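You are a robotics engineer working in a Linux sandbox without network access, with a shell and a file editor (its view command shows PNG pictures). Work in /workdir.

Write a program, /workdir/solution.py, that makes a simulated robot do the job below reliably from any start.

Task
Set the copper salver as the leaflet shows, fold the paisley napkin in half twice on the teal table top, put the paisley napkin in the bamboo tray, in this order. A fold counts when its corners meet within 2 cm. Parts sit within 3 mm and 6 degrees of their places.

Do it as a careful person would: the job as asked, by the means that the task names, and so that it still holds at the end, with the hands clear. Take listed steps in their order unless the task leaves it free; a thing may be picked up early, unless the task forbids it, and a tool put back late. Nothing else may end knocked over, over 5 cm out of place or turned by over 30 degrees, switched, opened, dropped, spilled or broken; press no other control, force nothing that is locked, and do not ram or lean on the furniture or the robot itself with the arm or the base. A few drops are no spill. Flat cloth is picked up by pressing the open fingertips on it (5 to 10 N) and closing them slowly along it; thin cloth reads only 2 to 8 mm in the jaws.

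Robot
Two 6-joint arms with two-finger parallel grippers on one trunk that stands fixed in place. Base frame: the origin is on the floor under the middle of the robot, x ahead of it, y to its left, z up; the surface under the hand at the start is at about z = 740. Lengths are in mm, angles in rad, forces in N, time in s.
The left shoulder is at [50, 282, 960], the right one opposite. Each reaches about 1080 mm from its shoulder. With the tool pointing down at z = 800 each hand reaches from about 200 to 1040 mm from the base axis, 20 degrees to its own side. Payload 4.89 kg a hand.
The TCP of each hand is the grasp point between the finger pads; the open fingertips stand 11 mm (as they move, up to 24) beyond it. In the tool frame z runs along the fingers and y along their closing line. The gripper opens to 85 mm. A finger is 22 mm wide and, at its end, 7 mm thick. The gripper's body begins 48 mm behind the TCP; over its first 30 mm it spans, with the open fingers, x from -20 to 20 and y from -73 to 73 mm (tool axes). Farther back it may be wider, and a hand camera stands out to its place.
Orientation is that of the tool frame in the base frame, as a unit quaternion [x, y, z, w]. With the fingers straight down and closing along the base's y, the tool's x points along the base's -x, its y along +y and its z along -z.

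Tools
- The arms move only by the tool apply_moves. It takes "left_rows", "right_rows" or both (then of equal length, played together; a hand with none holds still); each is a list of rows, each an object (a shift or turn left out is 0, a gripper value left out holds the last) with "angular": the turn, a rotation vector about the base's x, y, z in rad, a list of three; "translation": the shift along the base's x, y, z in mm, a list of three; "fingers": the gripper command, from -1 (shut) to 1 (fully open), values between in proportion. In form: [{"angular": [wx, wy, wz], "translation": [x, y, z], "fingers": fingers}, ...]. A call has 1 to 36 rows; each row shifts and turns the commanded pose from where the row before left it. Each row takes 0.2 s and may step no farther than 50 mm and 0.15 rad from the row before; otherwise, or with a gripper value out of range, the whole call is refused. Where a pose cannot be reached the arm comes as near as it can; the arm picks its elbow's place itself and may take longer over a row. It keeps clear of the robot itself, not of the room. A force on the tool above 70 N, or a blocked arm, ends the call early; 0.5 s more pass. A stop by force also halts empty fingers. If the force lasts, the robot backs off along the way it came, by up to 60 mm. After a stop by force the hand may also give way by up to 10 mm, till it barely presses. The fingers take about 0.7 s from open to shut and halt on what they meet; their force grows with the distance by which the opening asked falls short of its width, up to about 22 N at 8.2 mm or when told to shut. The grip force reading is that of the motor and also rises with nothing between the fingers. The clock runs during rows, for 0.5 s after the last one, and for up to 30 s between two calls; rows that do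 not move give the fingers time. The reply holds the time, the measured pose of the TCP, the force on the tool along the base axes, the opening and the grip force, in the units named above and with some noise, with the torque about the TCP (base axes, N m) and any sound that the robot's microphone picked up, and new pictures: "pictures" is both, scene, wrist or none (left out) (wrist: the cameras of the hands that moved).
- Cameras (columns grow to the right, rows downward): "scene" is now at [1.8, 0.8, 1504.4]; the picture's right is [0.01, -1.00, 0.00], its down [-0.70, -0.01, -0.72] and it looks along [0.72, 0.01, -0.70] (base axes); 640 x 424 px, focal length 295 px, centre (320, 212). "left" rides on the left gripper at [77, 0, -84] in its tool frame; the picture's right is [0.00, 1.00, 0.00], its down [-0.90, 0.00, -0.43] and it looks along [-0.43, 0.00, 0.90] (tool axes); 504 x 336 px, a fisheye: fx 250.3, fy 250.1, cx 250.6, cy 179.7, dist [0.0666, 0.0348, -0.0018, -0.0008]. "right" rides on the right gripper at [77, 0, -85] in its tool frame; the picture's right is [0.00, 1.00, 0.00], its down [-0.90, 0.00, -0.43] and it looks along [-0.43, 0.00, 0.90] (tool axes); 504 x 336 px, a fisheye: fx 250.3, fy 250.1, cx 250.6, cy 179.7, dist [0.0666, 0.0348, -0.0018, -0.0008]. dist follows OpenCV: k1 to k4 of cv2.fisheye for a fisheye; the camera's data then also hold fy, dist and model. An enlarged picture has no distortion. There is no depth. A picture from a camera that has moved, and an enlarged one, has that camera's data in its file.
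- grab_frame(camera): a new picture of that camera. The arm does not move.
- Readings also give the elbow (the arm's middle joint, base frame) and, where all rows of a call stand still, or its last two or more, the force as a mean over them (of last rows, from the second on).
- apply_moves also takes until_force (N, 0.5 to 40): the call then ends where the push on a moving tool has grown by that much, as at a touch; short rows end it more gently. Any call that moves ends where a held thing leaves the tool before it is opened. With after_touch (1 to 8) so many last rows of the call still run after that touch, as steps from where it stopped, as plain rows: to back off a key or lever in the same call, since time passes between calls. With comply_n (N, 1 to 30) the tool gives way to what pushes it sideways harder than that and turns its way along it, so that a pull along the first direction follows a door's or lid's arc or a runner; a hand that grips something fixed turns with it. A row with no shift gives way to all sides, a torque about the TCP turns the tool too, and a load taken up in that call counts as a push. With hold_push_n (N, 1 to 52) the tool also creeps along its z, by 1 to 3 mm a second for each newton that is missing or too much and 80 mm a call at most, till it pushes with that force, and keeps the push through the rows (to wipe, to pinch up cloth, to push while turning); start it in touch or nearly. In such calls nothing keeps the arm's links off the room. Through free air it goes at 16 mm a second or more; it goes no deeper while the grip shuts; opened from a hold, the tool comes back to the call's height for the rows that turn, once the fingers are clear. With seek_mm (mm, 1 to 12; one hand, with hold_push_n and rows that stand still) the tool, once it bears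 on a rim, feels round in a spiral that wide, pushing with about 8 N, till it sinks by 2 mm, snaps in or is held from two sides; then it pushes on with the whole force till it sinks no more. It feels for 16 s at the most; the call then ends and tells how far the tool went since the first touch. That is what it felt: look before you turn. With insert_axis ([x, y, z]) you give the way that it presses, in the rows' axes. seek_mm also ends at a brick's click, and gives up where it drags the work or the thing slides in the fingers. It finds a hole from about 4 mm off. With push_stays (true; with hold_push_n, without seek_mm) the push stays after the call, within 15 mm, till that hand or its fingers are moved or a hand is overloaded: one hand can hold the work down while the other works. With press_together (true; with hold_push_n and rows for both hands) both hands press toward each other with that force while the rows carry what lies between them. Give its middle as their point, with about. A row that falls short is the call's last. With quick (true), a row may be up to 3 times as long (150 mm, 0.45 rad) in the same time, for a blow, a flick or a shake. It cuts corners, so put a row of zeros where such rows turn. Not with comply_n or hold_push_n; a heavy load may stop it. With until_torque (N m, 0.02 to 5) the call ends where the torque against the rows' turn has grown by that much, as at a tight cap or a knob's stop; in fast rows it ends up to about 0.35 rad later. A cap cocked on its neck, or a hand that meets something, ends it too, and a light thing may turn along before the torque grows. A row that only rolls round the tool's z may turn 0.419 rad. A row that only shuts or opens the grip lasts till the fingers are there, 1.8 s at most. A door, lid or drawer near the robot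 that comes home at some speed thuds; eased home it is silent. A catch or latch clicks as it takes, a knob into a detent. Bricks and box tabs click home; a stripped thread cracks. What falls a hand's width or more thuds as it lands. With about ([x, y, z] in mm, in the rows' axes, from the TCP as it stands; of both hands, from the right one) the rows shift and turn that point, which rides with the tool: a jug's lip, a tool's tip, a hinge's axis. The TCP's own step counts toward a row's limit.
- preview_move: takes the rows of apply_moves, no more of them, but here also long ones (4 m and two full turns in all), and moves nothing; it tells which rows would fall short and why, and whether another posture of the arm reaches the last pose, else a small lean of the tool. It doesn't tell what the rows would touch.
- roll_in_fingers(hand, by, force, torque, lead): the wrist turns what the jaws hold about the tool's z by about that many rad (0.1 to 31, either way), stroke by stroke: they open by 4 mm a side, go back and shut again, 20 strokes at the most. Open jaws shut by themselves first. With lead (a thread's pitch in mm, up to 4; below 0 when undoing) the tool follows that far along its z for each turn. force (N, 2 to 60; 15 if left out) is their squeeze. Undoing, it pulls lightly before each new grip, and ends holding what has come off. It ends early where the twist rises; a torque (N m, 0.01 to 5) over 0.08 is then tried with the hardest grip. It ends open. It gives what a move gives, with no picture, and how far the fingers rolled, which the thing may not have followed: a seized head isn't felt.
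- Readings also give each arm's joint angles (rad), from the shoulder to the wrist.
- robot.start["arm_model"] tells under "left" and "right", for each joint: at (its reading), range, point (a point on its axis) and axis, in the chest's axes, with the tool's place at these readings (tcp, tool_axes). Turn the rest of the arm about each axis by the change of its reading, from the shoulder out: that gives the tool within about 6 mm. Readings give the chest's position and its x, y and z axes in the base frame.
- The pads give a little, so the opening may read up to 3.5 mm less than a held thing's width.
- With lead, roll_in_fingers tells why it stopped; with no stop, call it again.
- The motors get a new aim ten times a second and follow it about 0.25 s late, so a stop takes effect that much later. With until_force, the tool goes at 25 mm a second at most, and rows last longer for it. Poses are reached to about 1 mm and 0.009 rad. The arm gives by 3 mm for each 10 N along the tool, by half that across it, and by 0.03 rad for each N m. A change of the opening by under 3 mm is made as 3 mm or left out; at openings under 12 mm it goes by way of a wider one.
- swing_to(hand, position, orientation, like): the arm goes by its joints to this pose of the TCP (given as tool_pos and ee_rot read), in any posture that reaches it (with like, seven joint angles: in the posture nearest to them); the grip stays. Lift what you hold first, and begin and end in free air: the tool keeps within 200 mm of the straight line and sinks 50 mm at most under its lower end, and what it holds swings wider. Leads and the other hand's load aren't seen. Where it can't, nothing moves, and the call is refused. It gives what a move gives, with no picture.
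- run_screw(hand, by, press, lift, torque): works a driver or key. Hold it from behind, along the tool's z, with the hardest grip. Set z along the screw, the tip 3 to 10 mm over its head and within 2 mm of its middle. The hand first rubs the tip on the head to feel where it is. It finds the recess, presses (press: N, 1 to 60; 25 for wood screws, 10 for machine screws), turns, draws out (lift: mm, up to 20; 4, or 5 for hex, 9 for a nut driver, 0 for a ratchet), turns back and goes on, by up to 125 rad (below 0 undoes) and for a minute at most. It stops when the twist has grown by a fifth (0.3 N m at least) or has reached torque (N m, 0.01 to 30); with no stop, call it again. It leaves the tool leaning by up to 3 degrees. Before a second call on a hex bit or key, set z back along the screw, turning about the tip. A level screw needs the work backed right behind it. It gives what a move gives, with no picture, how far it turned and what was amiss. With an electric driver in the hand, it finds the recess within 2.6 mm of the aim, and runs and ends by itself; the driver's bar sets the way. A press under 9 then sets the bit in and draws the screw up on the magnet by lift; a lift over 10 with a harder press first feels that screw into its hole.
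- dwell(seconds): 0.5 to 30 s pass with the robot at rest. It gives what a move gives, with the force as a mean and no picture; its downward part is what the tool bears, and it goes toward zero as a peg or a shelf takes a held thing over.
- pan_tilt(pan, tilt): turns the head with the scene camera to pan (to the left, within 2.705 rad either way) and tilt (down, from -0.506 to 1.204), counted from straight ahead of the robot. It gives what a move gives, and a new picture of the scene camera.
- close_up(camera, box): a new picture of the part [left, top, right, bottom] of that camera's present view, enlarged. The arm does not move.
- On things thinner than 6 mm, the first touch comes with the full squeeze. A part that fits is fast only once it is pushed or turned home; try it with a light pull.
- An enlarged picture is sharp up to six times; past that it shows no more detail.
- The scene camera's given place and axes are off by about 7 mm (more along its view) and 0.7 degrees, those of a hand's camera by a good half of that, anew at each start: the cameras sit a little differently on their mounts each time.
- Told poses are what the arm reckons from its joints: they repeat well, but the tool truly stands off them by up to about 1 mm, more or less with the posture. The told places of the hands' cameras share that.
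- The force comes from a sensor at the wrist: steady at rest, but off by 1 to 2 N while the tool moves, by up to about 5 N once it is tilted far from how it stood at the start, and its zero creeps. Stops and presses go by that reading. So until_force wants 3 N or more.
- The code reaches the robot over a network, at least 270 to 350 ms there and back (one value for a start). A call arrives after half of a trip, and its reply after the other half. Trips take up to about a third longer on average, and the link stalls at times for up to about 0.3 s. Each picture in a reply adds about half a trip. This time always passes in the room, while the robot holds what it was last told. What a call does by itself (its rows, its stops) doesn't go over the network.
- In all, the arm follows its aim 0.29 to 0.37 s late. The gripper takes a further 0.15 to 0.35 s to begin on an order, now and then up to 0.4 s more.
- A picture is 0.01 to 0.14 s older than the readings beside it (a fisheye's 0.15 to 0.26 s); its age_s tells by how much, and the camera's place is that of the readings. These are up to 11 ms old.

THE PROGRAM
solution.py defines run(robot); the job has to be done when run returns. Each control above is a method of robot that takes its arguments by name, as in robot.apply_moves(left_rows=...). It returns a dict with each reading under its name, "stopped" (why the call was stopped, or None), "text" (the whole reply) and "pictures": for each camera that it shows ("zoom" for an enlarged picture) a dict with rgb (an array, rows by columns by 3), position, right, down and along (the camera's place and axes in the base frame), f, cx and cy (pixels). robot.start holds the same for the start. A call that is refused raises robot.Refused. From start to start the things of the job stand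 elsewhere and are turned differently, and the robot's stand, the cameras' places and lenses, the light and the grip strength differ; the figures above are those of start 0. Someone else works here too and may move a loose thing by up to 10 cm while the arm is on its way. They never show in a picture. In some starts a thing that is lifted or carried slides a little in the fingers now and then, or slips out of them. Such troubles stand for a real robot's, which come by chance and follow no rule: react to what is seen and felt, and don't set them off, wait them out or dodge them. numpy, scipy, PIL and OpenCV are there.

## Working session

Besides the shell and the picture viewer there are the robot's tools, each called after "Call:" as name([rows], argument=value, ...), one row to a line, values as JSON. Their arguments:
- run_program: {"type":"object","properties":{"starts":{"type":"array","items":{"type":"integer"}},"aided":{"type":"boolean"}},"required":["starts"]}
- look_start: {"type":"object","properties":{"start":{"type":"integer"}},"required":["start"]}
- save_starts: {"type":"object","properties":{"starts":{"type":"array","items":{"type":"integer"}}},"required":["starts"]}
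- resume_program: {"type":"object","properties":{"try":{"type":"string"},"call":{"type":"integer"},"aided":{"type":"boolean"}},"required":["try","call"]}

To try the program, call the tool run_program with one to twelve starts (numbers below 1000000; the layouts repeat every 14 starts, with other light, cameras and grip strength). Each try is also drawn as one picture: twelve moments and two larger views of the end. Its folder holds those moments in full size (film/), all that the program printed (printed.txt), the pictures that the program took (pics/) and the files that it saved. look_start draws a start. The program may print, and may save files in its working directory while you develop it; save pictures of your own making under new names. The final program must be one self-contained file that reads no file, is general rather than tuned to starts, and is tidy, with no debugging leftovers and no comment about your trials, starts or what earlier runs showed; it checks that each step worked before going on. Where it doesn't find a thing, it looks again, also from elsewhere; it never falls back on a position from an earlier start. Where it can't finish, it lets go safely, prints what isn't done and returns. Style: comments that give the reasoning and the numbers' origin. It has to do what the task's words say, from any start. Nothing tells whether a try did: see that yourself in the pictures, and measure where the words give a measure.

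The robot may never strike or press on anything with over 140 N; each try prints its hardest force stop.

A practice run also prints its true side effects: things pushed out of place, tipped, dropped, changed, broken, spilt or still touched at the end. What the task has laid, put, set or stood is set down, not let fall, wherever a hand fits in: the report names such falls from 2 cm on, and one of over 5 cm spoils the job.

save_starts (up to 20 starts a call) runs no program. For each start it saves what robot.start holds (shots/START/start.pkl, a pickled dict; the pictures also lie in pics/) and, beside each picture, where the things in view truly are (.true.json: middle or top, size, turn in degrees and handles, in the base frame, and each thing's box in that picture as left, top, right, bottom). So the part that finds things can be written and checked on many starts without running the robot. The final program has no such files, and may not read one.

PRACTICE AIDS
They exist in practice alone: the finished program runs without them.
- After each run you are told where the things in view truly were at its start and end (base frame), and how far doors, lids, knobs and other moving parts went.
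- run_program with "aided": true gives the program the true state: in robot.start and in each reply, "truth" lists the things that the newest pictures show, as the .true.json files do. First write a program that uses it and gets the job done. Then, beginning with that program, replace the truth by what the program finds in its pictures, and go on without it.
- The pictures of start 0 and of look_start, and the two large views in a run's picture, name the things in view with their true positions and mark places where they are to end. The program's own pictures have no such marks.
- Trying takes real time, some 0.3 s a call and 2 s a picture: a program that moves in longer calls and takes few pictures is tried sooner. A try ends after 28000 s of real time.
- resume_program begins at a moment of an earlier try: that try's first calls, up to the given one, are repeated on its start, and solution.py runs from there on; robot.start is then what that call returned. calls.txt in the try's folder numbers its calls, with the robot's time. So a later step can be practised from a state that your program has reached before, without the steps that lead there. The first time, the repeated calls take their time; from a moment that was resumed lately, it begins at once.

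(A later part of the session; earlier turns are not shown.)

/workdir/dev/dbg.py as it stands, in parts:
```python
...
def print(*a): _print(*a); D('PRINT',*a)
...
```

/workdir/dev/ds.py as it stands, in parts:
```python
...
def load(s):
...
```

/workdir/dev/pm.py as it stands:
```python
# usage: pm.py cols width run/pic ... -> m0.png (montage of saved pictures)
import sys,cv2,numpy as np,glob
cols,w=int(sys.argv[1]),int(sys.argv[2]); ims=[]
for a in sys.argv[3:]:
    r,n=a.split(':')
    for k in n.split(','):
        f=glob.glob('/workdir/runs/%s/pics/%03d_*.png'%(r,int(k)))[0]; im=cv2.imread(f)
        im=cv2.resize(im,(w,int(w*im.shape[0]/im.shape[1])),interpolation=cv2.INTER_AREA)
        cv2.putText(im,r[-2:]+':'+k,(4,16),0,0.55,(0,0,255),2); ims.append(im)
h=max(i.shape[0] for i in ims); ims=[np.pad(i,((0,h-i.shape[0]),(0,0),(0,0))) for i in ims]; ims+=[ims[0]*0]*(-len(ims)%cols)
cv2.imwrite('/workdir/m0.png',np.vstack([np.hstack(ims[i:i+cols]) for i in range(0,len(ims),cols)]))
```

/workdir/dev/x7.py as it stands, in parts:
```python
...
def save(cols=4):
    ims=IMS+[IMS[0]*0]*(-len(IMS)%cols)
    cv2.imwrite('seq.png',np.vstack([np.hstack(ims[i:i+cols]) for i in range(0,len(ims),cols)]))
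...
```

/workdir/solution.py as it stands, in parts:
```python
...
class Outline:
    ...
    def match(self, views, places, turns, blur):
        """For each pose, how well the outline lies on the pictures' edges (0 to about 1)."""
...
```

Call:
run_program(starts=[0,1,2,5,6,7,8,9,10,11,12,13], aided=true)

```text
start 0: the program ran to its end; ended at 286 s after 112 calls; force stops 0; side effects: none; picture: runs/059_start0/film.png
truly, at the start (base frame, mm): glass holder middle [730.0, 412.0, 760.0], turned 16.0 degrees; guest glass middle [853.0, 381.0, 780.0], turned 100.0 degrees; glass holder middle [740.0, 170.0, 760.0], turned 85.0 degrees; guest glass middle [657.0, 194.0, 780.0], turned -88.0 degrees; sugar pot middle [726.0, 67.0, 760.0], turned 111.0 degrees; sugar pot lid middle [628.0, 111.0, 755.0], turned 106.0 degrees; paisley napkin middle [830.0, -179.0, 740.0], its own corners [[651.0, -4.0, 741.0], [658.0, -347.0, 741.0], [1000.0, -347.0, 741.0], [993.0, -3.0, 741.0]], 100% lying open; teal table top top [963.0, -150.0, 740.0], turned -90.0 degrees; guest basket top [866.0, -507.0, 745.0], turned -89.0 degrees; copper salver middle [878.0, 180.0, 746.0], turned -90.0 degrees
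truly, at the end (base frame, mm): glass holder middle [740.0, 170.0, 760.0], turned 85.0 degrees; guest glass middle [657.0, 194.0, 780.0], turned -88.0 degrees; sugar pot middle [726.0, 67.0, 760.0], turned 111.0 degrees; sugar pot lid middle [628.0, 111.0, 755.0], turned 106.0 degrees; paisley napkin middle [870.0, -501.0, 749.0], its own corners [[956.0, -583.0, 748.0], [945.0, -582.0, 747.0], [955.0, -581.0, 746.0], [955.0, -578.0, 749.0]], 27% lying open; teal table top top [963.0, -150.0, 740.0], turned -90.0 degrees; guest basket top [866.0, -507.0, 745.0], turned -89.0 degrees

start 1: the program ran to its end; ended at 296 s after 112 calls; force stops 0; side effects: none; picture: runs/059_start1/film.png
truly, at the start (base frame, mm): glass holder middle [898.0, 386.0, 760.0], turned 142.0 degrees; guest glass middle [674.0, 375.0, 780.0], turned -159.0 degrees; glass holder middle [738.0, 134.0, 760.0], turned 89.0 degrees; guest glass middle [645.0, 181.0, 780.0], turned 70.0 degrees; sugar pot middle [747.0, 46.0, 760.0], turned -88.0 degrees; sugar pot lid middle [646.0, 69.0, 755.0], turned -104.0 degrees; paisley napkin middle [814.0, -178.0, 740.0], its own corners [[626.0, -13.0, 741.0], [652.0, -355.0, 741.0], [993.0, -336.0, 741.0], [966.0, 5.0, 741.0]], 100% lying open; teal table top top [963.0, -150.0, 740.0], turned -90.0 degrees; guest basket top [765.0, -528.0, 745.0], turned -79.0 degrees; copper salver middle [878.0, 180.0, 746.0], turned -90.0 degrees; bamboo tray middle [765.0, -528.0, 754.0], turned -79.0 degrees
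truly, at the end (base frame, mm): glass holder middle [738.0, 134.0, 760.0], turned 89.0 degrees; guest glass middle [645.0, 181.0, 780.0], turned 70.0 degrees; sugar pot middle [747.0, 46.0, 760.0], turned -88.0 degrees; sugar pot lid middle [646.0, 69.0, 755.0], turned -104.0 degrees; paisley napkin middle [764.0, -520.0, 748.0], its own corners [[852.0, -604.0, 748.0], [840.0, -597.0, 747.0], [848.0, -599.0, 746.0], [852.0, -593.0, 748.0]], 27% lying open; teal table top top [963.0, -150.0, 740.0], turned -90.0 degrees; guest basket top [765.0, -528.0, 745.0], turned -79.0 degrees

start 2: the program ran to its end; ended at 497 s after 205 calls; force stops 0; side effects: none; picture: runs/059_start2/film.png
truly, at the start (base frame, mm): glass holder middle [760.0, 402.0, 760.0], turned 39.0 degrees; guest glass middle [638.0, 257.0, 780.0], turned 109.0 degrees; glass holder middle [730.0, 264.0, 760.0], turned 115.0 degrees; guest glass middle [718.0, 495.0, 780.0], turned 66.0 degrees; sugar pot middle [729.0, 101.0, 760.0], turned -82.0 degrees; sugar pot lid middle [637.0, 122.0, 755.0], turned -25.0 degrees; paisley napkin middle [826.0, -108.0, 740.0], its own corners [[644.0, 64.0, 741.0], [658.0, -280.0, 741.0], [999.0, -272.0, 741.0], [985.0, 71.0, 741.0]], 100% lying open; teal table top top [963.0, -100.0, 740.0], turned -90.0 degrees; guest basket top [911.0, -446.0, 745.0], turned -105.0 degrees; copper salver middle [878.0, 230.0, 746.0], turned -90.0 degrees
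truly, at the end (base frame, mm): glass holder middle [760.0, 402.0, 760.0], turned 39.0 degrees; guest glass middle [638.0, 257.0, 780.0], turned 109.0 degrees; glass holder middle [730.0, 264.0, 760.0], turned 115.0 degrees; sugar pot middle [729.0, 101.0, 760.0], turned -82.0 degrees; sugar pot lid middle [637.0, 122.0, 755.0], turned -25.0 degrees; paisley napkin middle [702.0, -100.0, 744.0], its own corners [[612.0, 18.0, 741.0], [815.0, -10.0, 743.0], [805.0, 0.0, 741.0], [610.0, 16.0, 741.0]], 43% lying open; teal table top top [963.0, -100.0, 740.0], turned -90.0 degrees; guest basket top [911.0, -446.0, 745.0], turned -105.0 degrees
Again: the napkin does not slide to the table's edge
Again: the napkin does not slide to the table's edge
TROUBLE the napkin does not slide to the table's edge

start 5: the program ran to its end; ended at 290 s after 114 calls; force stops 0; side effects: none; picture: runs/059_start5/film.png
truly, at the start (base frame, mm): glass holder middle [881.0, 468.0, 760.0], turned 50.0 degrees; guest glass middle [641.0, 350.0, 780.0], turned -92.0 degrees; glass holder middle [733.0, 305.0, 760.0], turned 88.0 degrees; guest glass middle [659.0, 516.0, 780.0], turned 135.0 degrees; sugar pot middle [742.0, 187.0, 760.0], turned -117.0 degrees; sugar pot lid middle [635.0, 200.0, 755.0], turned -88.0 degrees; paisley napkin middle [858.0, -87.0, 740.0], its own corners [[676.0, 85.0, 741.0], [690.0, -259.0, 741.0], [1031.0, -251.0, 741.0], [1017.0, 92.0, 741.0]], 100% lying open; teal table top top [963.0, -50.0, 740.0], turned -90.0 degrees; guest basket top [783.0, -419.0, 745.0], turned -91.0 degrees; copper salver middle [878.0, 280.0, 746.0], turned -90.0 degrees; bamboo tray middle [783.0, -419.0, 754.0], turned -91.0 degrees
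truly, at the end (base frame, mm): guest glass middle [641.0, 350.0, 780.0], turned -92.0 degrees; glass holder middle [733.0, 305.0, 760.0], turned 88.0 degrees; sugar pot middle [742.0, 187.0, 760.0], turned -117.0 degrees; sugar pot lid middle [635.0, 200.0, 755.0], turned -88.0 degrees; paisley napkin middle [786.0, -407.0, 749.0], its own corners [[866.0, -498.0, 748.0], [871.0, -486.0, 748.0], [870.0, -487.0, 746.0], [855.0, -486.0, 749.0]], 27% lying open; teal table top top [963.0, -50.0, 740.0], turned -90.0 degrees; guest basket top [783.0, -419.0, 745.0], turned -91.0 degrees

start 6: the program ran to its end; ended at 310 s after 118 calls; force stops 0; side effects: none; picture: runs/059_start6/film.png
truly, at the start (base frame, mm): glass holder middle [686.0, 448.0, 760.0], turned 107.0 degrees; guest glass middle [783.0, 547.0, 780.0], turned 114.0 degrees; glass holder middle [751.0, 348.0, 760.0], turned 87.0 degrees; guest glass middle [631.0, 284.0, 780.0], turned -144.0 degrees; sugar pot middle [748.0, 164.0, 760.0], turned -95.0 degrees; sugar pot lid middle [658.0, 193.0, 755.0], turned -97.0 degrees; paisley napkin middle [788.0, -70.0, 740.0], its own corners [[606.0, 102.0, 741.0], [620.0, -241.0, 741.0], [961.0, -235.0, 741.0], [947.0, 109.0, 741.0]], 100% lying open; teal table top top [963.0, -50.0, 740.0], turned -90.0 degrees; guest basket top [875.0, -435.0, 745.0], turned -82.0 degrees; copper salver middle [878.0, 280.0, 746.0], turned -90.0 degrees; bamboo tray middle [875.0, -435.0, 754.0], turned -82.0 degrees
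truly, at the end (base frame, mm): glass holder middle [751.0, 348.0, 760.0], turned 87.0 degrees; guest glass middle [631.0, 284.0, 780.0], turned -144.0 degrees; sugar pot middle [748.0, 164.0, 760.0], turned -95.0 degrees; sugar pot lid middle [658.0, 193.0, 755.0], turned -97.0 degrees; paisley napkin middle [876.0, -423.0, 749.0], its own corners [[973.0, -491.0, 748.0], [963.0, -491.0, 747.0], [972.0, -490.0, 746.0], [970.0, -486.0, 749.0]], 28% lying open; teal table top top [963.0, -50.0, 740.0], turned -90.0 degrees; guest basket top [875.0, -435.0, 745.0], turned -82.0 degrees

start 7: the program ran to its end; ended at 295 s after 114 calls; force stops 0; side effects: none; picture: runs/059_start7/film.png
truly, at the start (base frame, mm): glass holder middle [840.0, 344.0, 760.0], turned 57.0 degrees; guest glass middle [735.0, 287.0, 780.0], turned 101.0 degrees; glass holder middle [782.0, 180.0, 760.0], turned 93.0 degrees; guest glass middle [703.0, 195.0, 780.0], turned 4.0 degrees; sugar pot middle [795.0, 90.0, 760.0], turned -89.0 degrees; sugar pot lid middle [706.0, 84.0, 755.0], turned 101.0 degrees; paisley napkin middle [853.0, -172.0, 740.0], its own corners [[674.0, 3.0, 741.0], [682.0, -341.0, 741.0], [1023.0, -339.0, 741.0], [1015.0, 4.0, 741.0]], 100% lying open; teal table top top [1013.0, -150.0, 740.0], turned -90.0 degrees; guest basket top [883.0, -508.0, 745.0], turned -93.0 degrees
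truly, at the end (base frame, mm): guest glass middle [735.0, 287.0, 780.0], turned 101.0 degrees; glass holder middle [782.0, 180.0, 760.0], turned 93.0 degrees; guest glass middle [703.0, 195.0, 780.0], turned 4.0 degrees; sugar pot middle [795.0, 90.0, 760.0], turned -89.0 degrees; sugar pot lid middle [706.0, 84.0, 755.0], turned 101.0 degrees; paisley napkin middle [886.0, -500.0, 749.0], its own corners [[965.0, -591.0, 748.0], [958.0, -585.0, 747.0], [962.0, -588.0, 746.0], [964.0, -578.0, 749.0]], 28% lying open; teal table top top [1013.0, -150.0, 740.0], turned -90.0 degrees; guest basket top [883.0, -508.0, 745.0], turned -93.0 degrees

start 8: the program ran to its end; ended at 294 s after 114 calls; force stops 0; side effects: none; picture: runs/059_start8/film.png
truly, at the start (base frame, mm): glass holder middle [850.0, 386.0, 760.0], turned 134.0 degrees; guest glass middle [683.0, 355.0, 780.0], turned -88.0 degrees; glass holder middle [695.0, 191.0, 760.0], turned 89.0 degrees; guest glass middle [713.0, 88.0, 780.0], turned -1.0 degrees; sugar pot middle [605.0, 250.0, 760.0], turned -120.0 degrees; sugar pot lid middle [637.0, 105.0, 755.0], turned -88.0 degrees; paisley napkin middle [840.0, -158.0, 740.0], its own corners [[664.0, 20.0, 741.0], [666.0, -324.0, 741.0], [1007.0, -328.0, 741.0], [1005.0, 15.0, 741.0]], 100% lying open; teal table top top [963.0, -150.0, 740.0], turned -90.0 degrees; guest basket top [871.0, -462.0, 745.0], turned -90.0 degrees; copper salver middle [878.0, 180.0, 746.0], turned -90.0 degrees
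truly, at the end (base frame, mm): glass holder middle [695.0, 191.0, 760.0], turned 89.0 degrees; guest glass middle [713.0, 88.0, 780.0], turned -1.0 degrees; sugar pot middle [605.0, 250.0, 760.0], turned -120.0 degrees; sugar pot lid middle [637.0, 105.0, 755.0], turned -88.0 degrees; paisley napkin middle [875.0, -455.0, 749.0], its own corners [[961.0, -537.0, 747.0], [946.0, -534.0, 747.0], [958.0, -533.0, 746.0], [957.0, -535.0, 748.0]], 27% lying open; teal table top top [963.0, -150.0, 740.0], turned -90.0 degrees; guest basket top [871.0, -462.0, 745.0], turned -90.0 degrees

start 9: the program ran to its end; ended at 279 s after 112 calls; force stops 0; side effects: none; picture: runs/059_start9/film.png
truly, at the start (base frame, mm): glass holder middle [867.0, 338.0, 760.0], turned 56.0 degrees; guest glass middle [669.0, 267.0, 780.0], turned -84.0 degrees; glass holder middle [750.0, 181.0, 760.0], turned 92.0 degrees; guest glass middle [653.0, 358.0, 780.0], turned 156.0 degrees; sugar pot middle [649.0, 180.0, 760.0], turned -82.0 degrees; sugar pot lid middle [650.0, 65.0, 755.0], turned 54.0 degrees; paisley napkin middle [851.0, -175.0, 740.0], its own corners [[683.0, 11.0, 741.0], [670.0, -333.0, 741.0], [1011.0, -353.0, 741.0], [1024.0, -9.0, 741.0]], 100% lying open; teal table top top [963.0, -150.0, 740.0], turned -90.0 degrees; guest basket top [839.0, -517.0, 745.0], turned -94.0 degrees; copper salver middle [878.0, 180.0, 746.0], turned -90.0 degrees
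truly, at the end (base frame, mm): guest glass middle [669.0, 267.0, 780.0], turned -84.0 degrees; glass holder middle [750.0, 181.0, 760.0], turned 92.0 degrees; sugar pot middle [649.0, 180.0, 760.0], turned -82.0 degrees; sugar pot lid middle [650.0, 65.0, 755.0], turned 54.0 degrees; paisley napkin middle [843.0, -505.0, 748.0], its own corners [[919.0, -596.0, 748.0], [924.0, -591.0, 748.0], [920.0, -592.0, 746.0], [907.0, -587.0, 750.0]], 27% lying open; teal table top top [963.0, -150.0, 740.0], turned -90.0 degrees; guest basket top [839.0, -517.0, 745.0], turned -94.0 degrees

start 10: the program ran to its end; ended at 279 s after 112 calls; force stops 0; side effects: none; picture: runs/059_start10/film.png
truly, at the start (base frame, mm): glass holder middle [786.0, 558.0, 760.0], turned -169.0 degrees; guest glass middle [700.0, 456.0, 780.0], turned 104.0 degrees; glass holder middle [771.0, 351.0, 760.0], turned 91.0 degrees; guest glass middle [687.0, 372.0, 780.0], turned -85.0 degrees; sugar pot middle [767.0, 257.0, 760.0], turned 94.0 degrees; sugar pot lid middle [681.0, 287.0, 755.0], turned -115.0 degrees; paisley napkin middle [880.0, 20.0, 740.0], its own corners [[705.0, 199.0, 741.0], [705.0, -144.0, 741.0], [1046.0, -151.0, 741.0], [1046.0, 192.0, 741.0]], 100% lying open; teal table top top [1013.0, 50.0, 740.0], turned -90.0 degrees; guest basket top [913.0, -329.0, 745.0], turned -79.0 degrees; copper salver middle [928.0, 380.0, 746.0], turned -90.0 degrees
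truly, at the end (base frame, mm): guest glass middle [700.0, 456.0, 780.0], turned 104.0 degrees; glass holder middle [771.0, 351.0, 760.0], turned 91.0 degrees; guest glass middle [687.0, 372.0, 780.0], turned -85.0 degrees; sugar pot middle [767.0, 257.0, 760.0], turned 94.0 degrees; sugar pot lid middle [681.0, 287.0, 755.0], turned -115.0 degrees; paisley napkin middle [905.0, -312.0, 749.0], its own corners [[1001.0, -384.0, 749.0], [998.0, -377.0, 747.0], [1003.0, -377.0, 746.0], [993.0, -376.0, 749.0]], 27% lying open; teal table top top [1013.0, 50.0, 740.0], turned -90.0 degrees; guest basket top [913.0, -329.0, 745.0], turned -79.0 degrees

start 11: the program ran to its end; ended at 287 s after 112 calls; force stops 0; side effects: none; picture: runs/059_start11/film.png
truly, at the start (base frame, mm): glass holder middle [687.0, 423.0, 760.0], turned 91.0 degrees; guest glass middle [826.0, 379.0, 780.0], turned 127.0 degrees; glass holder middle [670.0, 179.0, 760.0], turned 77.0 degrees; guest glass middle [721.0, 315.0, 780.0], turned -89.0 degrees; sugar pot middle [735.0, 83.0, 760.0], turned -92.0 degrees; sugar pot lid middle [648.0, 69.0, 755.0], turned -90.0 degrees; paisley napkin middle [819.0, -131.0, 740.0], its own corners [[630.0, 33.0, 741.0], [658.0, -309.0, 741.0], [999.0, -288.0, 741.0], [971.0, 54.0, 741.0]], 100% lying open; teal table top top [963.0, -150.0, 740.0], turned -90.0 degrees; guest basket top [791.0, -551.0, 745.0], turned -100.0 degrees; copper salver middle [878.0, 180.0, 746.0], turned -90.0 degrees; bamboo tray middle [791.0, -551.0, 754.0], turned -100.0 degrees
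truly, at the end (base frame, mm): glass holder middle [670.0, 179.0, 760.0], turned 77.0 degrees; guest glass middle [721.0, 315.0, 780.0], turned -89.0 degrees; sugar pot middle [735.0, 83.0, 760.0], turned -92.0 degrees; sugar pot lid middle [648.0, 69.0, 755.0], turned -90.0 degrees; paisley napkin middle [799.0, -542.0, 749.0], its own corners [[868.0, -640.0, 750.0], [865.0, -632.0, 748.0], [867.0, -635.0, 746.0], [865.0, -627.0, 749.0]], 27% lying open; teal table top top [963.0, -150.0, 740.0], turned -90.0 degrees; guest basket top [791.0, -551.0, 745.0], turned -100.0 degrees

start 12: the program ran to its end; ended at 290 s after 112 calls; force stops 0; side effects: none; picture: runs/059_start12/film.png
truly, at the start (base frame, mm): glass holder middle [813.0, 332.0, 760.0], turned 154.0 degrees; guest glass middle [792.0, 436.0, 780.0], turned 169.0 degrees; glass holder middle [735.0, 219.0, 760.0], turned 89.0 degrees; guest glass middle [645.0, 157.0, 780.0], turned -143.0 degrees; sugar pot middle [738.0, 95.0, 760.0], turned 10.0 degrees; sugar pot lid middle [688.0, 311.0, 755.0], turned 112.0 degrees; paisley napkin middle [854.0, -165.0, 740.0], its own corners [[674.0, 9.0, 741.0], [683.0, -334.0, 741.0], [1025.0, -332.0, 741.0], [1016.0, 11.0, 741.0]], 100% lying open; teal table top top [963.0, -150.0, 740.0], turned -90.0 degrees; guest basket top [831.0, -522.0, 745.0], turned -110.0 degrees; bamboo tray middle [831.0, -522.0, 754.0], turned -110.0 degrees; copper salver middle [878.0, 180.0, 746.0], turned -90.0 degrees
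truly, at the end (base frame, mm): glass holder middle [735.0, 219.0, 760.0], turned 89.0 degrees; guest glass middle [645.0, 157.0, 780.0], turned -143.0 degrees; sugar pot middle [738.0, 95.0, 760.0], turned 10.0 degrees; sugar pot lid middle [688.0, 311.0, 755.0], turned 112.0 degrees; paisley napkin middle [836.0, -515.0, 749.0], its own corners [[884.0, -623.0, 748.0], [883.0, -621.0, 747.0], [883.0, -621.0, 746.0], [878.0, -612.0, 749.0]], 27% lying open; teal table top top [963.0, -150.0, 740.0], turned -90.0 degrees; guest basket top [831.0, -522.0, 745.0], turned -110.0 degrees

start 13: the program ran to its end; ended at 310 s after 120 calls; force stops 0; side effects: none; picture: runs/059_start13/film.png
truly, at the start (base frame, mm): glass holder middle [893.0, 524.0, 760.0], turned 155.0 degrees; guest glass middle [688.0, 351.0, 780.0], turned -88.0 degrees; glass holder middle [792.0, 409.0, 760.0], turned 171.0 degrees; guest glass middle [730.0, 264.0, 780.0], turned 105.0 degrees; sugar pot middle [788.0, 170.0, 760.0], turned -106.0 degrees; sugar pot lid middle [697.0, 166.0, 755.0], turned -118.0 degrees; paisley napkin middle [889.0, -87.0, 740.0], its own corners [[711.0, 89.0, 741.0], [717.0, -254.0, 741.0], [1058.0, -255.0, 741.0], [1052.0, 88.0, 741.0]], 100% lying open; teal table top top [1013.0, -50.0, 740.0], turned -90.0 degrees; guest basket top [930.0, -466.0, 745.0], turned -95.0 degrees
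truly, at the end (base frame, mm): guest glass middle [688.0, 351.0, 780.0], turned -88.0 degrees; glass holder middle [792.0, 409.0, 760.0], turned 171.0 degrees; guest glass middle [730.0, 264.0, 780.0], turned 105.0 degrees; sugar pot middle [788.0, 170.0, 760.0], turned -106.0 degrees; sugar pot lid middle [697.0, 166.0, 755.0], turned -118.0 degrees; paisley napkin middle [932.0, -457.0, 749.0], its own corners [[1009.0, -549.0, 747.0], [1006.0, -538.0, 747.0], [1012.0, -540.0, 746.0], [1007.0, -540.0, 749.0]], 27% lying open; teal table top top [1013.0, -50.0, 740.0], turned -90.0 degrees; guest basket top [930.0, -466.0, 745.0], turned -95.0 degrees
```

```bash
cd /workdir; python3 dev/st.py 59 2>/dev/null; grep -h -E "VAR|drawn" runs/059_start*/dbg.txt | cut -c1-80 | paste - -; grep -A200 "^brink" runs/059_start2/dbg.txt | cut -c1-170 | head -60
```

```text
59:0     -1   2  -1 -12 |  -2   1  -2 -11 |   2   3  -0 -12  -0  -1  14 |   4   2   0 -11   0   0  14 |   5   2   1 -10  -3   0  12 [3.9]
59:1      2   1  -4  -9 |   3   1  -4  -8 |   9   1  -2  -8  -2   2  14 |   9   1  -1  -8  -1   2  14 |  11  -0  -2  -8  -6   4  14 [3.4]
59:5      0  12  -2  -0 |   0  11  -2  -0 |   8  12  -2  -0   2 -15  16 |   8  11  -0   1   2 -14  15 |  12  10  -1   2  -1 -14  16 [4.4]
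59:6      0   3  -2 -11 |   0   2  -2 -10 |   4   3  -0 -11  -4  -2  12 |   3   2   0 -10  -3  -1  11 |   5   2  -0  -9  -4  -1  10 [4.0]
59:7      1   2  -4  -7 |   2   3  -4  -6 |  11   3  -4  -6  -6   0  13 |  10   2  -4  -6  -5   1  13 |  13   2  -3  -4 -10   1  13 [4.4]
59:8     -4   7   1 -13 |  -5   6   1 -12 |   3   6   1 -13   1  -2  17 |   2   6   1 -13   2  -1  18 |   2   4   1 -12   2  -1  15 [3.9]
59:9      0  12  -3   4 |   2  12  -2   4 |   5  14  -4   3  -5 -14  17 |   6  13   0   3  -2 -13  16 |   8  12  -1   4  -4 -14  18 [3.9]
59:10    -1   8  -2  -6 |   0   7  -2  -6 |   8   7  -0  -6  -0 -10  11 |   8   5   0  -6   0  -9   9 |   9   7  -1  -6  -2 -10  11 [4.4]
59:11    -2   6  -2  -6 |  -2   6  -2  -5 |  12   6  -4  -4  -4  -4  13 |  10   4  -2  -4  -2  -4  11 |  12   6  -3  -2  -8  -3  14 [4.4]
59:12     0  10  -3  -0 |   0  10  -2  -0 |   4  10  -0  -1  -2  -8  11 |   8   9   0  -2  -4  -8  12 |   8  10   0   0  -7  -7  13 [4.0]
59:13     2   2  -4  -7 |   2   2  -4  -6 |   8   3  -2  -7   2  -5  13 |   7   2  -1  -6   3  -4  12 |   9   3  -1  -6   0  -5  11 [3.9]
        03u 03v 12u 12v
mean     -0   6  -2  -6 |   0   6  -2  -5 |   7   6  -2  -6  -2  -5  14 |   7   5  -1  -6  -1  -5  13 |   9   5  -1  -5  -4  -5  13
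std       2   4   1   5 |   2   4   1   5 |   3   4   2   5   3   5   2 |   3   4   1   5   2   5   2 |   3   4   1   5   3   6   2
VAR 0 {'t': (0.9, 0.75, 0.6, 0.55, 0.5), 'lean': 10}	drawn in [0, 0, 0, 0, 0]
VAR 1 {'t': (0.9, 0.8, 0.75, 0.7, 0.67), 'lean': 12}	drawn in [0, 0, 0, 0, 0]
VAR 10 {'t': (0.9, 0.8, 0.75, 0.7, 0.67), 'lean': 12}	drawn in [0, 0, 0, 0, 9]
VAR 11 {'t': (0.9, 0.75, 0.6, 0.55, 0.5), 'lean': 10}	drawn in [0, 0, 0, 0, 0]
VAR 12 {'t': (0.9, 0.75, 0.6, 0.55, 0.5), 'lean': 10}	drawn in [0, 0, 0, 0, 0]
VAR 13 {'t': (0.9, 0.8, 0.75, 0.7, 0.67), 'lean': 12}	drawn in [0, 0, 0, 0, 0]
VAR 5 {'t': (0.9, 0.8, 0.75, 0.7, 0.67), 'lean': 12}	drawn in [0, 0, 0, 0, 0]
VAR 6 {'t': (0.9, 0.8, 0.75, 0.7, 0.67), 'lean': 12}	drawn in [0, 0, 0, 0, 0]
VAR 7 {'t': (0.9, 0.75, 0.6, 0.55, 0.5), 'lean': 10}	drawn in [0, 0, 0, 0, 0]
VAR 8 {'t': (0.9, 0.75, 0.6, 0.55, 0.5), 'lean': 10}	drawn in [0, 0, 0, 0, 0]
VAR 9 {'t': (0.9, 0.8, 0.75, 0.7, 0.67), 'lean': 12}	drawn in [0, 0, 0, 0, 0]
brink 588.5
tray [912,-445] err [1,1] 0
43 seen [[56,64],[70,-277],[411,-270],[397,66]] T [[56,64],[70,-280],[410,-272],[396,71]] top 2
49 seen [[-26,96],[-27,-244],[314,-253],[315,87]] T [[-22,96],[-22,-248],[316,-256],[316,88]] top 2
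53 scoop [1.7, 1.7]
55 far l [216,80] exp [7,-7] 1.7
56 far r [204,-259] exp [-4,-6] T [[14,95],[14,-247],[208,-262],[218,82]] 1.7
61 seen [[56,93],[38,-257],[205,-259],[217,82]] T [[220,81],[198,-260],[208,-262],[218,82]] top 19
   top [216,79] [196,-254]
   d03 [2,-1] d12 [-9,2]
   check 3 [0,0] [-1,-3]
   check 2 [-8,5] [-9,5]
65 STOP stopped in row 5 (right hand): the held thing left the tool; the commanded pose is now the fold_again/turn_left/drag/withdraw/move/play
67 seen [[63,50],[15,-107],[350,-194],[366,-40]] T [[62,50],[364,-45],[368,-39],[60,47]] top 18
   d03 [3,3] d12 [-5,-6]
73 seen [[22,36],[-19,-129],[324,-166],[303,-2]] T [[22,36],[302,-8],[304,0],[20,33]] top 31
79 seen [[21,31],[-33,-137],[311,-164],[278,0]] T [[22,31],[278,-7],[280,1],[20,29]] top 36
85 seen [[21,29],[-39,-139],[306,-161],[263,0]] T [[22,29],[262,-6],[264,2],[20,27]] top 35
91 seen [[21,25],[-42,-144],[303,-159],[251,0]] T [[22,26],[250,-6],[252,2],[20,24]] top 35
97 seen [[21,24],[-45,-145],[300,-157],[240,0]] T [[22,25],[240,-7],[240,2],[20,23]] top 27
103 seen [[23,21],[-49,-148],[296,-161],[234,-4]] T [[24,22],[236,-11],[234,-2],[22,20]] top 27
107 STOP stopped in row 4 (right hand): the held thing left the tool; the commanded pose is now the fold_again/fold/attempt/lay_over/g/take_edge/slide_to_brink/drag/withd
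109 seen [[23,21],[-52,-150],[293,-162],[232,-4]] T [[24,21],[234,-12],[234,-3],[22,19]] top 28
PRINT Again: the napkin does not slide to the table's edge
113 seen [[23,20],[-52,-151],[293,-162],[232,-4]] T [[24,21],[234,-12],[234,-3],[22,19]] top 28
   d03 [3,2] d12 [1,-9]
117 STOP stopped in row 3 (right hand): the held thing left the tool; the commanded pose is now the fold_again/fold/attempt/lay_over/g/take_edge/slide_to_brink/drag/withd
119 seen [[23,20],[-52,-152],[293,-163],[232,-5]] T [[24,21],[234,-12],[232,-3],[22,18]] top 28
125 seen [[23,20],[-53,-152],[292,-163],[231,-6]] T [[24,21],[232,-13],[232,-4],[22,18]] top 28
131 seen [[23,20],[-53,-152],[292,-162],[228,-5]] T [[24,21],[232,-12],[228,-3],[22,18]] top 28
135 STOP stopped in row 3 (right hand): the held thing left the tool; the commanded pose is now the fold_again/fold/attempt/lay_over/g/take_edge/slide_to_brink/drag/withd
137 seen [[23,20],[-54,-152],[291,-163],[228,-5]] T [[24,20],[232,-13],[230,-4],[22,18]] top 28
143 seen [[23,19],[-54,-152],[291,-163],[230,-10]] T [[24,20],[232,-13],[228,-4],[22,18]] top 28
149 seen [[23,20],[-53,-153],[292,-162],[233,-13]] T [[24,20],[232,-13],[226,-4],[22,18]] top 28
155 seen [[23,19],[-54,-153],[291,-161],[231,-13]] T [[24,20],[230,-12],[224,-3],[22,18]] top 27
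PRINT Again: the napkin does not slide to the table's edge
159 seen [[23,19],[-54,-154],[291,-161],[231,-13]] T [[24,20],[230,-12],[224,-3],[22,18]] top 27
   d03 [2,2] d12 [6,-9]
165 seen [[22,18],[-54,-154],[291,-159],[229,-11]] T [[24,19],[228,-11],[222,-2],[22,17]] top 27
171 seen [[22,18],[-53,-155],[292,-158],[229,-12]] T [[24,19],[228,-11],[220,-2],[22,17]] top 27
177 seen [[22,18],[-55,-154],[290,-158],[228,-10]] T [[24,19],[228,-11],[220,-1],[22,17]] top 28
183 seen [[22,18],[-54,-155],[291,-157],[228,-11]] T [[24,18],[226,-11],[218,-1],[22,16]] top 28
189 seen [[22,18],[-54,-156],[291,-157],[227,-11]] T [[24,18],[226,-10],[216,0],[22,16]] top 28
195 seen [[23,18],[-54,-155],[291,-157],[227,-10]] T [[24,18],[226,-11],[216,0],[22,16]] top 28
201 seen [[22,18],[-55,-155],[290,-157],[227,-10]] T [[24,18],[226,-10],[216,0],[22,16]] top 28
PRINT TROUBLE the napkin does not slide to the table's edge
```

```bash
cd /workdir && ls runs/059_start2/pics | grep zoom.png | tr '\n' ' '; Z=$(ls runs/059_start2/pics | grep zoom.png | cut -c1-3 | sed -n '2p;5p;6p;7p;8p;13p' | sed 's/^0*//' | paste -sd,); python3 dev/pm.py 3 500 059_start2:$Z; sed -n 60,68p runs/059_start2/calls.txt; python3 - <<'E'
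import pickle
L=pickle.load(open('/workdir/runs/059_start2/log.pkl','rb'))
for e in L:
    if 60<=e['n']<=74: print(e['tag'],e['state']['right_tool_pos'],e['state']['right_width'])
E
```

```text
053_zoom.png 062_zoom.png 070_zoom.png 071_zoom.png 078_zoom.png 086_zoom.png 094_zoom.png 101_zoom.png 109_zoom.png 116_zoom.png 123_zoom.png 130_zoom.png 137_zoom.png 142_zoom.png 149_zoom.png 156_zoom.png 162_zoom.png 169_zoom.png 176_zoom.png 183_zoom.png 190_zoom.png 194_zoom.png 201_zoom.png 207_zoom.png 214_zoom.png 221_zoom.png 227_zoom.png 234_zoom.png 240_zoom.png 60 127.2 s apply_moves
61 127.5 s close_up
62 133.7 s apply_moves
63 135.6 s apply_moves
64 141.7 s apply_moves
65 143.2 s apply_moves
66 146.4 s apply_moves
67 146.7 s close_up
68 151.8 s apply_moves
61 g/measure [689.6, -131.3, 1111.1] 85.2
67 g/measure [663.4, -70.9, 919.4] 85.2
73 g/measure [631.3, -68.0, 917.4] 85.2
```

View /workdir/m0.png

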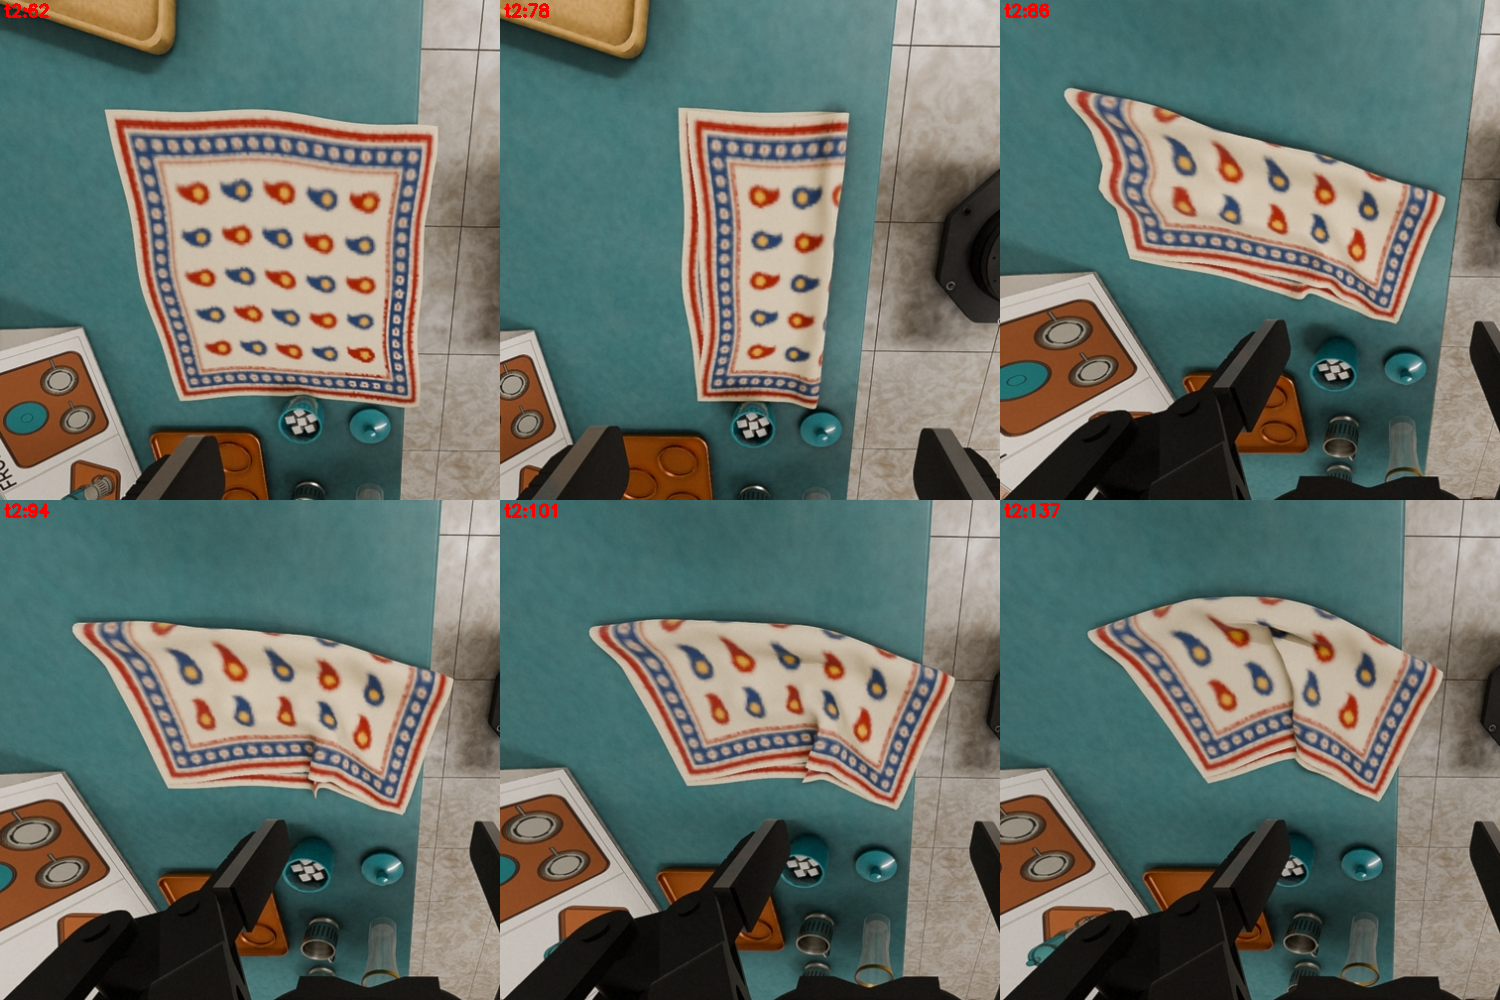

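```bash
cd /workdir && cat > dev/reg.py <<'E'
import sys,glob,re,numpy as np
R=[]
for r in sys.argv[1:]:
  for d in sorted(glob.glob('/workdir/runs/%03d_start*'%int(r)),key=lambda d:int(d.split('start')[1])):
    try: T=open(d+'/dbg.txt').read().split('\n')
    except: continue
    src=open(d+'/solution.py').read()
    m=re.search(r'further, curl = \((\d+), (\d+)\) if first else \((\d+), (\d+)\)',src)
    fu=[int(x) for x in m.groups()] if m else None
    i=[k for k,l in enumerate(T) if ' far l ' in l]
    if not i or ' T ' not in T[i[0]+1] or not fu: continue
    k=i[0]
    b=[l for l in T[:k] if ' seen ' in l][-1]; m=re.match(r'\d+ seen (\S+) T (\S+)',b); S0,T0=np.array(eval(m[1])),np.array(eval(m[2]))
    fl=np.array(eval(T[k].split()[3])); fr=np.array(eval(T[k+1].split()[3])); T1=np.array(eval(re.search(r' T (\S+)',T[k+1])[1]))
    a=[l for l in T[k:] if ' seen ' in l][0]; m=re.match(r'\d+ seen (\S+) T (\S+)',a); T2=np.array(eval(m[2]))
    w=eval([l for l in T[:k] if 'scoop' in l][-1].split('scoop')[1])
    brink=float([l for l in T if l.startswith('brink')][0].split()[1])
    land=((T2[0]-T2[3])[0]+(T2[1]-T2[2])[0])/2-(fu[0]-20); diff=(T2[0]-T2[3])[0]-(T2[1]-T2[2])[0]
    efar=((fl-T1[3])[0]+(fr-T1[2])[0])/2; enear=((S0-T0)[0,0]+(S0-T0)[1,0])/2
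    row=[land,diff,efar,enear,T0[:2,0].mean(),T1[:2,0].mean(),np.mean(w),(brink-588.5+25)%50-25,T1[2:,0].mean(),(T2[2:,0]-T1[2:,0]).mean(),T0[0,0]-T0[1,0],T0[3,0]-T0[2,0],T1[3,0]-T1[2,0],((T2[0]-T2[3])[1]+(T2[1]-T2[2])[1])/2]
    R.append(row); print('%-7s'%(r+':'+d.split('start')[1]),' '.join('%6.1f'%x for x in row))
R=np.array(R); print('          land   diff   efar  enear  overh  heldx  width  brink   farx farmov nskew  fskew fskew1 yshift')
print('mean   ',' '.join('%6.1f'%x for x in R.mean(0))); print('std    ',' '.join('%6.1f'%x for x in R.std(0)))
print('corr l ',' '.join('%6.2f'%x for x in np.corrcoef(R.T)[0])); print('corr d ',' '.join('%6.2f'%x for x in np.corrcoef(R.T)[1]))
np.save('/tmp/reg.npy',R)
E
python3 dev/reg.py 41 43 44 49 51 55 56 57 59
```

```text
41:62     -0.5   15.0   -2.5   -3.5  -21.5   14.0    1.7   -0.5  213.0   -0.5   -1.0    0.0    0.0    0.0
41:65      2.0   14.0   -2.5   -3.0  -21.5   13.5    1.8   -0.5  213.5   -0.5   -1.0    1.0   -1.0    0.5
41:78     -3.0   18.0   -2.5   -3.5  -22.0   14.0    1.5   -0.5  215.5   -0.5   -2.0    0.0   -7.0   -1.5
41:79     -3.0    8.0   -2.0   -2.5  -23.0   13.0    1.6    0.0  211.0    0.0   -2.0    0.0   -2.0    1.5
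41:80     -2.0   16.0   -2.0   -3.5  -20.5   14.5    1.7   -0.5  209.5   -0.5   -1.0    0.0    1.0   -1.5
41:81      1.0   16.0   -2.0   -3.5  -22.0   14.0    1.6    0.0  216.0   -1.0    0.0    0.0    0.0    0.5
49:94      5.5    9.0   -2.0   -1.5  -22.0   13.0    1.8    1.5  211.0    0.5    0.0    2.0    4.0    1.0
49:95      4.0   12.0   -1.5   -1.0  -23.0   14.0    2.0    1.0  216.0    2.0   -2.0    2.0    0.0    1.5
49:96     -1.0   10.0   -2.0   -2.5  -22.0   14.0    1.5    0.0  210.0   -1.0    0.0    0.0    0.0    1.0
49:97     -2.5   11.0   -1.0   -5.5  -20.0   13.5    1.5   -0.8  209.0   -0.5    2.0    4.0    4.0    1.5
49:98     -2.0   14.0   -2.5   -3.0  -22.0   12.5    1.6    0.5  211.5   -0.5    0.0    2.0   -1.0    0.0
49:99      1.0   10.0   -2.0   -3.5  -23.0   14.0    1.6    0.0  216.0    0.0   -2.0   -2.0    0.0    1.5
49:100    -3.0    4.0   -1.5   -4.5  -21.5   14.0    1.6    0.5  210.0    0.0   -1.0   -3.0   12.0    3.5
49:101    -1.0   14.0   -2.0   -3.5  -22.0   14.0    1.6   -0.5  214.5    0.0   -2.0    1.0   -1.0    0.5
49:102    -2.0    8.0   -2.0   -4.5  -21.5   13.0    1.6   -0.5  213.0    0.0   -1.0    1.0   -2.0    2.5
49:103     6.0    8.0   -0.5   -2.0  -23.0   12.0    1.7    1.0  209.0    1.0   -2.0    2.0    6.0    0.5
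49:104     2.0   12.0   -2.5   -2.5  -23.0   14.0    1.6    0.0  217.0   -1.0   -2.0    0.0    2.0   -0.5
49:105    -1.0   10.0   -2.0   -3.5  -23.0   14.0    1.6    1.0  215.0    0.0   -2.0    0.0    2.0    1.0
55:3       5.0    6.0   -2.0   -1.5  -22.0   13.0    1.8    1.0  211.0    2.0    0.0    0.0    2.0    2.0
55:5       3.0   10.0   -0.5    0.0  -20.5   14.0    1.6    1.5  210.5   -0.5   -3.0   -2.0   -1.0    1.0
55:6      -2.5   13.0   -2.5   -5.0  -19.0   14.5    1.6   -1.5  214.0   -0.5   -2.0    1.0    0.0    0.0
55:7       0.0   12.0   -2.0   -2.5  -21.5   14.0    1.6    0.5  212.5   -0.5   -1.0    1.0    1.0    0.5
55:10     -0.5   11.0   -1.0   -2.5  -21.5   13.5    1.5    0.5  207.0    0.0   -1.0    1.0   -2.0    1.0
55:11     -1.0   30.0   -2.5   -2.5  -21.0   15.0    1.8    0.0  218.0   -1.0   -2.0    2.0    0.0    2.5
55:12     -1.0   14.0   -2.0   -2.5  -21.0   15.0    1.6    0.0  210.0   -1.0   -2.0    0.0   -4.0    2.5
55:13     -1.5    7.0   -1.0   -3.0  -19.0   15.5    1.6   -0.5  215.0    0.0   -4.0   -4.0   -2.0    3.0
56:3       4.0   40.0  -10.0    0.5  -24.0   14.0    1.9    1.0  208.0    0.0   -4.0    0.0  -32.0   -9.0
56:5      -5.0   38.0  -10.5    0.5  -24.0   14.0    2.0    1.0  212.0   -1.0   -4.0    0.0  -28.0   -9.5
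56:6      14.0   24.0   -2.0   -3.0  -21.0   17.5    2.0   -1.5  205.0    0.0   -4.0   -1.0   -4.0   -5.0
56:10     -2.0    4.0   -2.5   -1.5  -22.0   18.0    1.9    0.5  215.0   -0.5    0.0    0.0  -22.0    3.0
56:12      3.0    2.0   -2.5    0.0  -23.0   15.0    2.0    0.0  214.0   -1.0   -2.0    0.0  -24.0    6.0
56:13     14.0   14.0   -1.5    1.0  -22.0   14.0    1.9   -0.5  204.5    0.0   -4.0   -6.0  -21.0    1.0
57:3       2.0   12.0   -3.0   -2.0  -23.0   14.0    1.8    1.0  212.0    0.0   -2.0    0.0   -4.0    2.0
57:5       7.0   10.0   -0.5   -1.0  -23.0   12.0    2.0    1.0  214.0    2.0   -2.0    0.0    0.0    1.0
57:6      -3.5   11.0   -2.5   -4.5  -20.0   14.0    1.6   -1.5  210.5   -0.5   -2.0    0.0   -1.0    1.0
57:10      0.5   13.0   -2.0   -2.5  -21.5   13.5    1.5    0.5  211.0   -0.5   -1.0    1.0    0.0    0.5
57:12     -2.0   12.0   -2.0   -3.0  -22.0   14.0    1.6    0.0  213.0    0.0    0.0    2.0   -2.0    2.0
57:13     -3.5    9.0   -1.5   -4.5  -20.0   14.5    1.6   -0.5  213.0    0.0    0.0   -1.0   -2.0    2.0
59:0      -5.0   14.0   -1.5   -4.0  -22.0   15.0    1.7    0.0  209.0    0.0    0.0    2.0   -6.0    0.0
59:1      -4.0   10.0   -3.0   -5.0  -21.0   14.0    1.5   -0.5  212.5   -0.5   -2.0   -1.0   -3.0    3.0
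59:2      -4.0   12.0   -3.0   -4.5  -22.0   14.0    1.7    0.0  213.0    0.0    0.0    0.0   10.0    0.5
59:5       6.0   12.0   -1.5    0.5  -23.0   13.0    1.8    1.0  217.0   -1.0   -2.0    2.0   -2.0    1.0
59:6      -4.0   14.0   -2.5   -5.0  -20.5   14.0    1.6   -1.5  212.0   -0.5   -1.0    0.0    0.0    1.0
59:7      -2.5    9.0   -2.5   -3.5  -22.0   14.0    1.6    0.5  212.0   -0.5    0.0    1.0    0.0    2.5
59:8      -3.0   20.0   -1.0   -4.0  -22.0   14.5    1.5   -0.5  214.5   -0.5    0.0    2.0  -11.0   -2.5
59:9       8.0    8.0   -0.5   -1.5  -22.0   13.0    1.8    0.0  215.0    0.0    0.0    2.0    2.0    1.5
59:10      1.0   14.0   -0.5   -2.5  -22.0   13.0    1.5    1.0  206.0    0.0    0.0    0.0    0.0    0.5
59:11      0.0   12.0   -2.0   -2.5  -23.0   14.0    1.5    0.0  208.0    0.0   -2.0    0.0    0.0    0.0
59:12      5.0   10.0   -2.5   -4.0  -21.0   13.0    1.8    0.0  213.0    0.0   -2.0    2.0    2.0    1.5
59:13     -2.5    9.0   -1.5   -5.0  -19.0   15.0    1.6   -0.5  213.0   -0.5   -6.0   -9.0   -4.0    3.0
          land   diff   efar  enear  overh  heldx  width  brink   farx farmov nskew  fskew fskew1 yshift
mean       0.5   12.9   -2.2   -2.8  -21.7   14.0    1.7    0.1  212.1   -0.2   -1.5    0.1   -2.8    0.7
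std        4.3    7.0    1.8    1.6    1.2    1.1    0.2    0.8    3.1    0.7    1.4    2.1    8.4    2.6
corr l    1.00   0.01   0.16   0.59  -0.25  -0.10   0.56   0.21  -0.24   0.37  -0.28  -0.08  -0.09  -0.09
corr d    0.01   1.00  -0.73   0.24  -0.23   0.12   0.25  -0.01  -0.11  -0.23  -0.32   0.11  -0.48  -0.85
```

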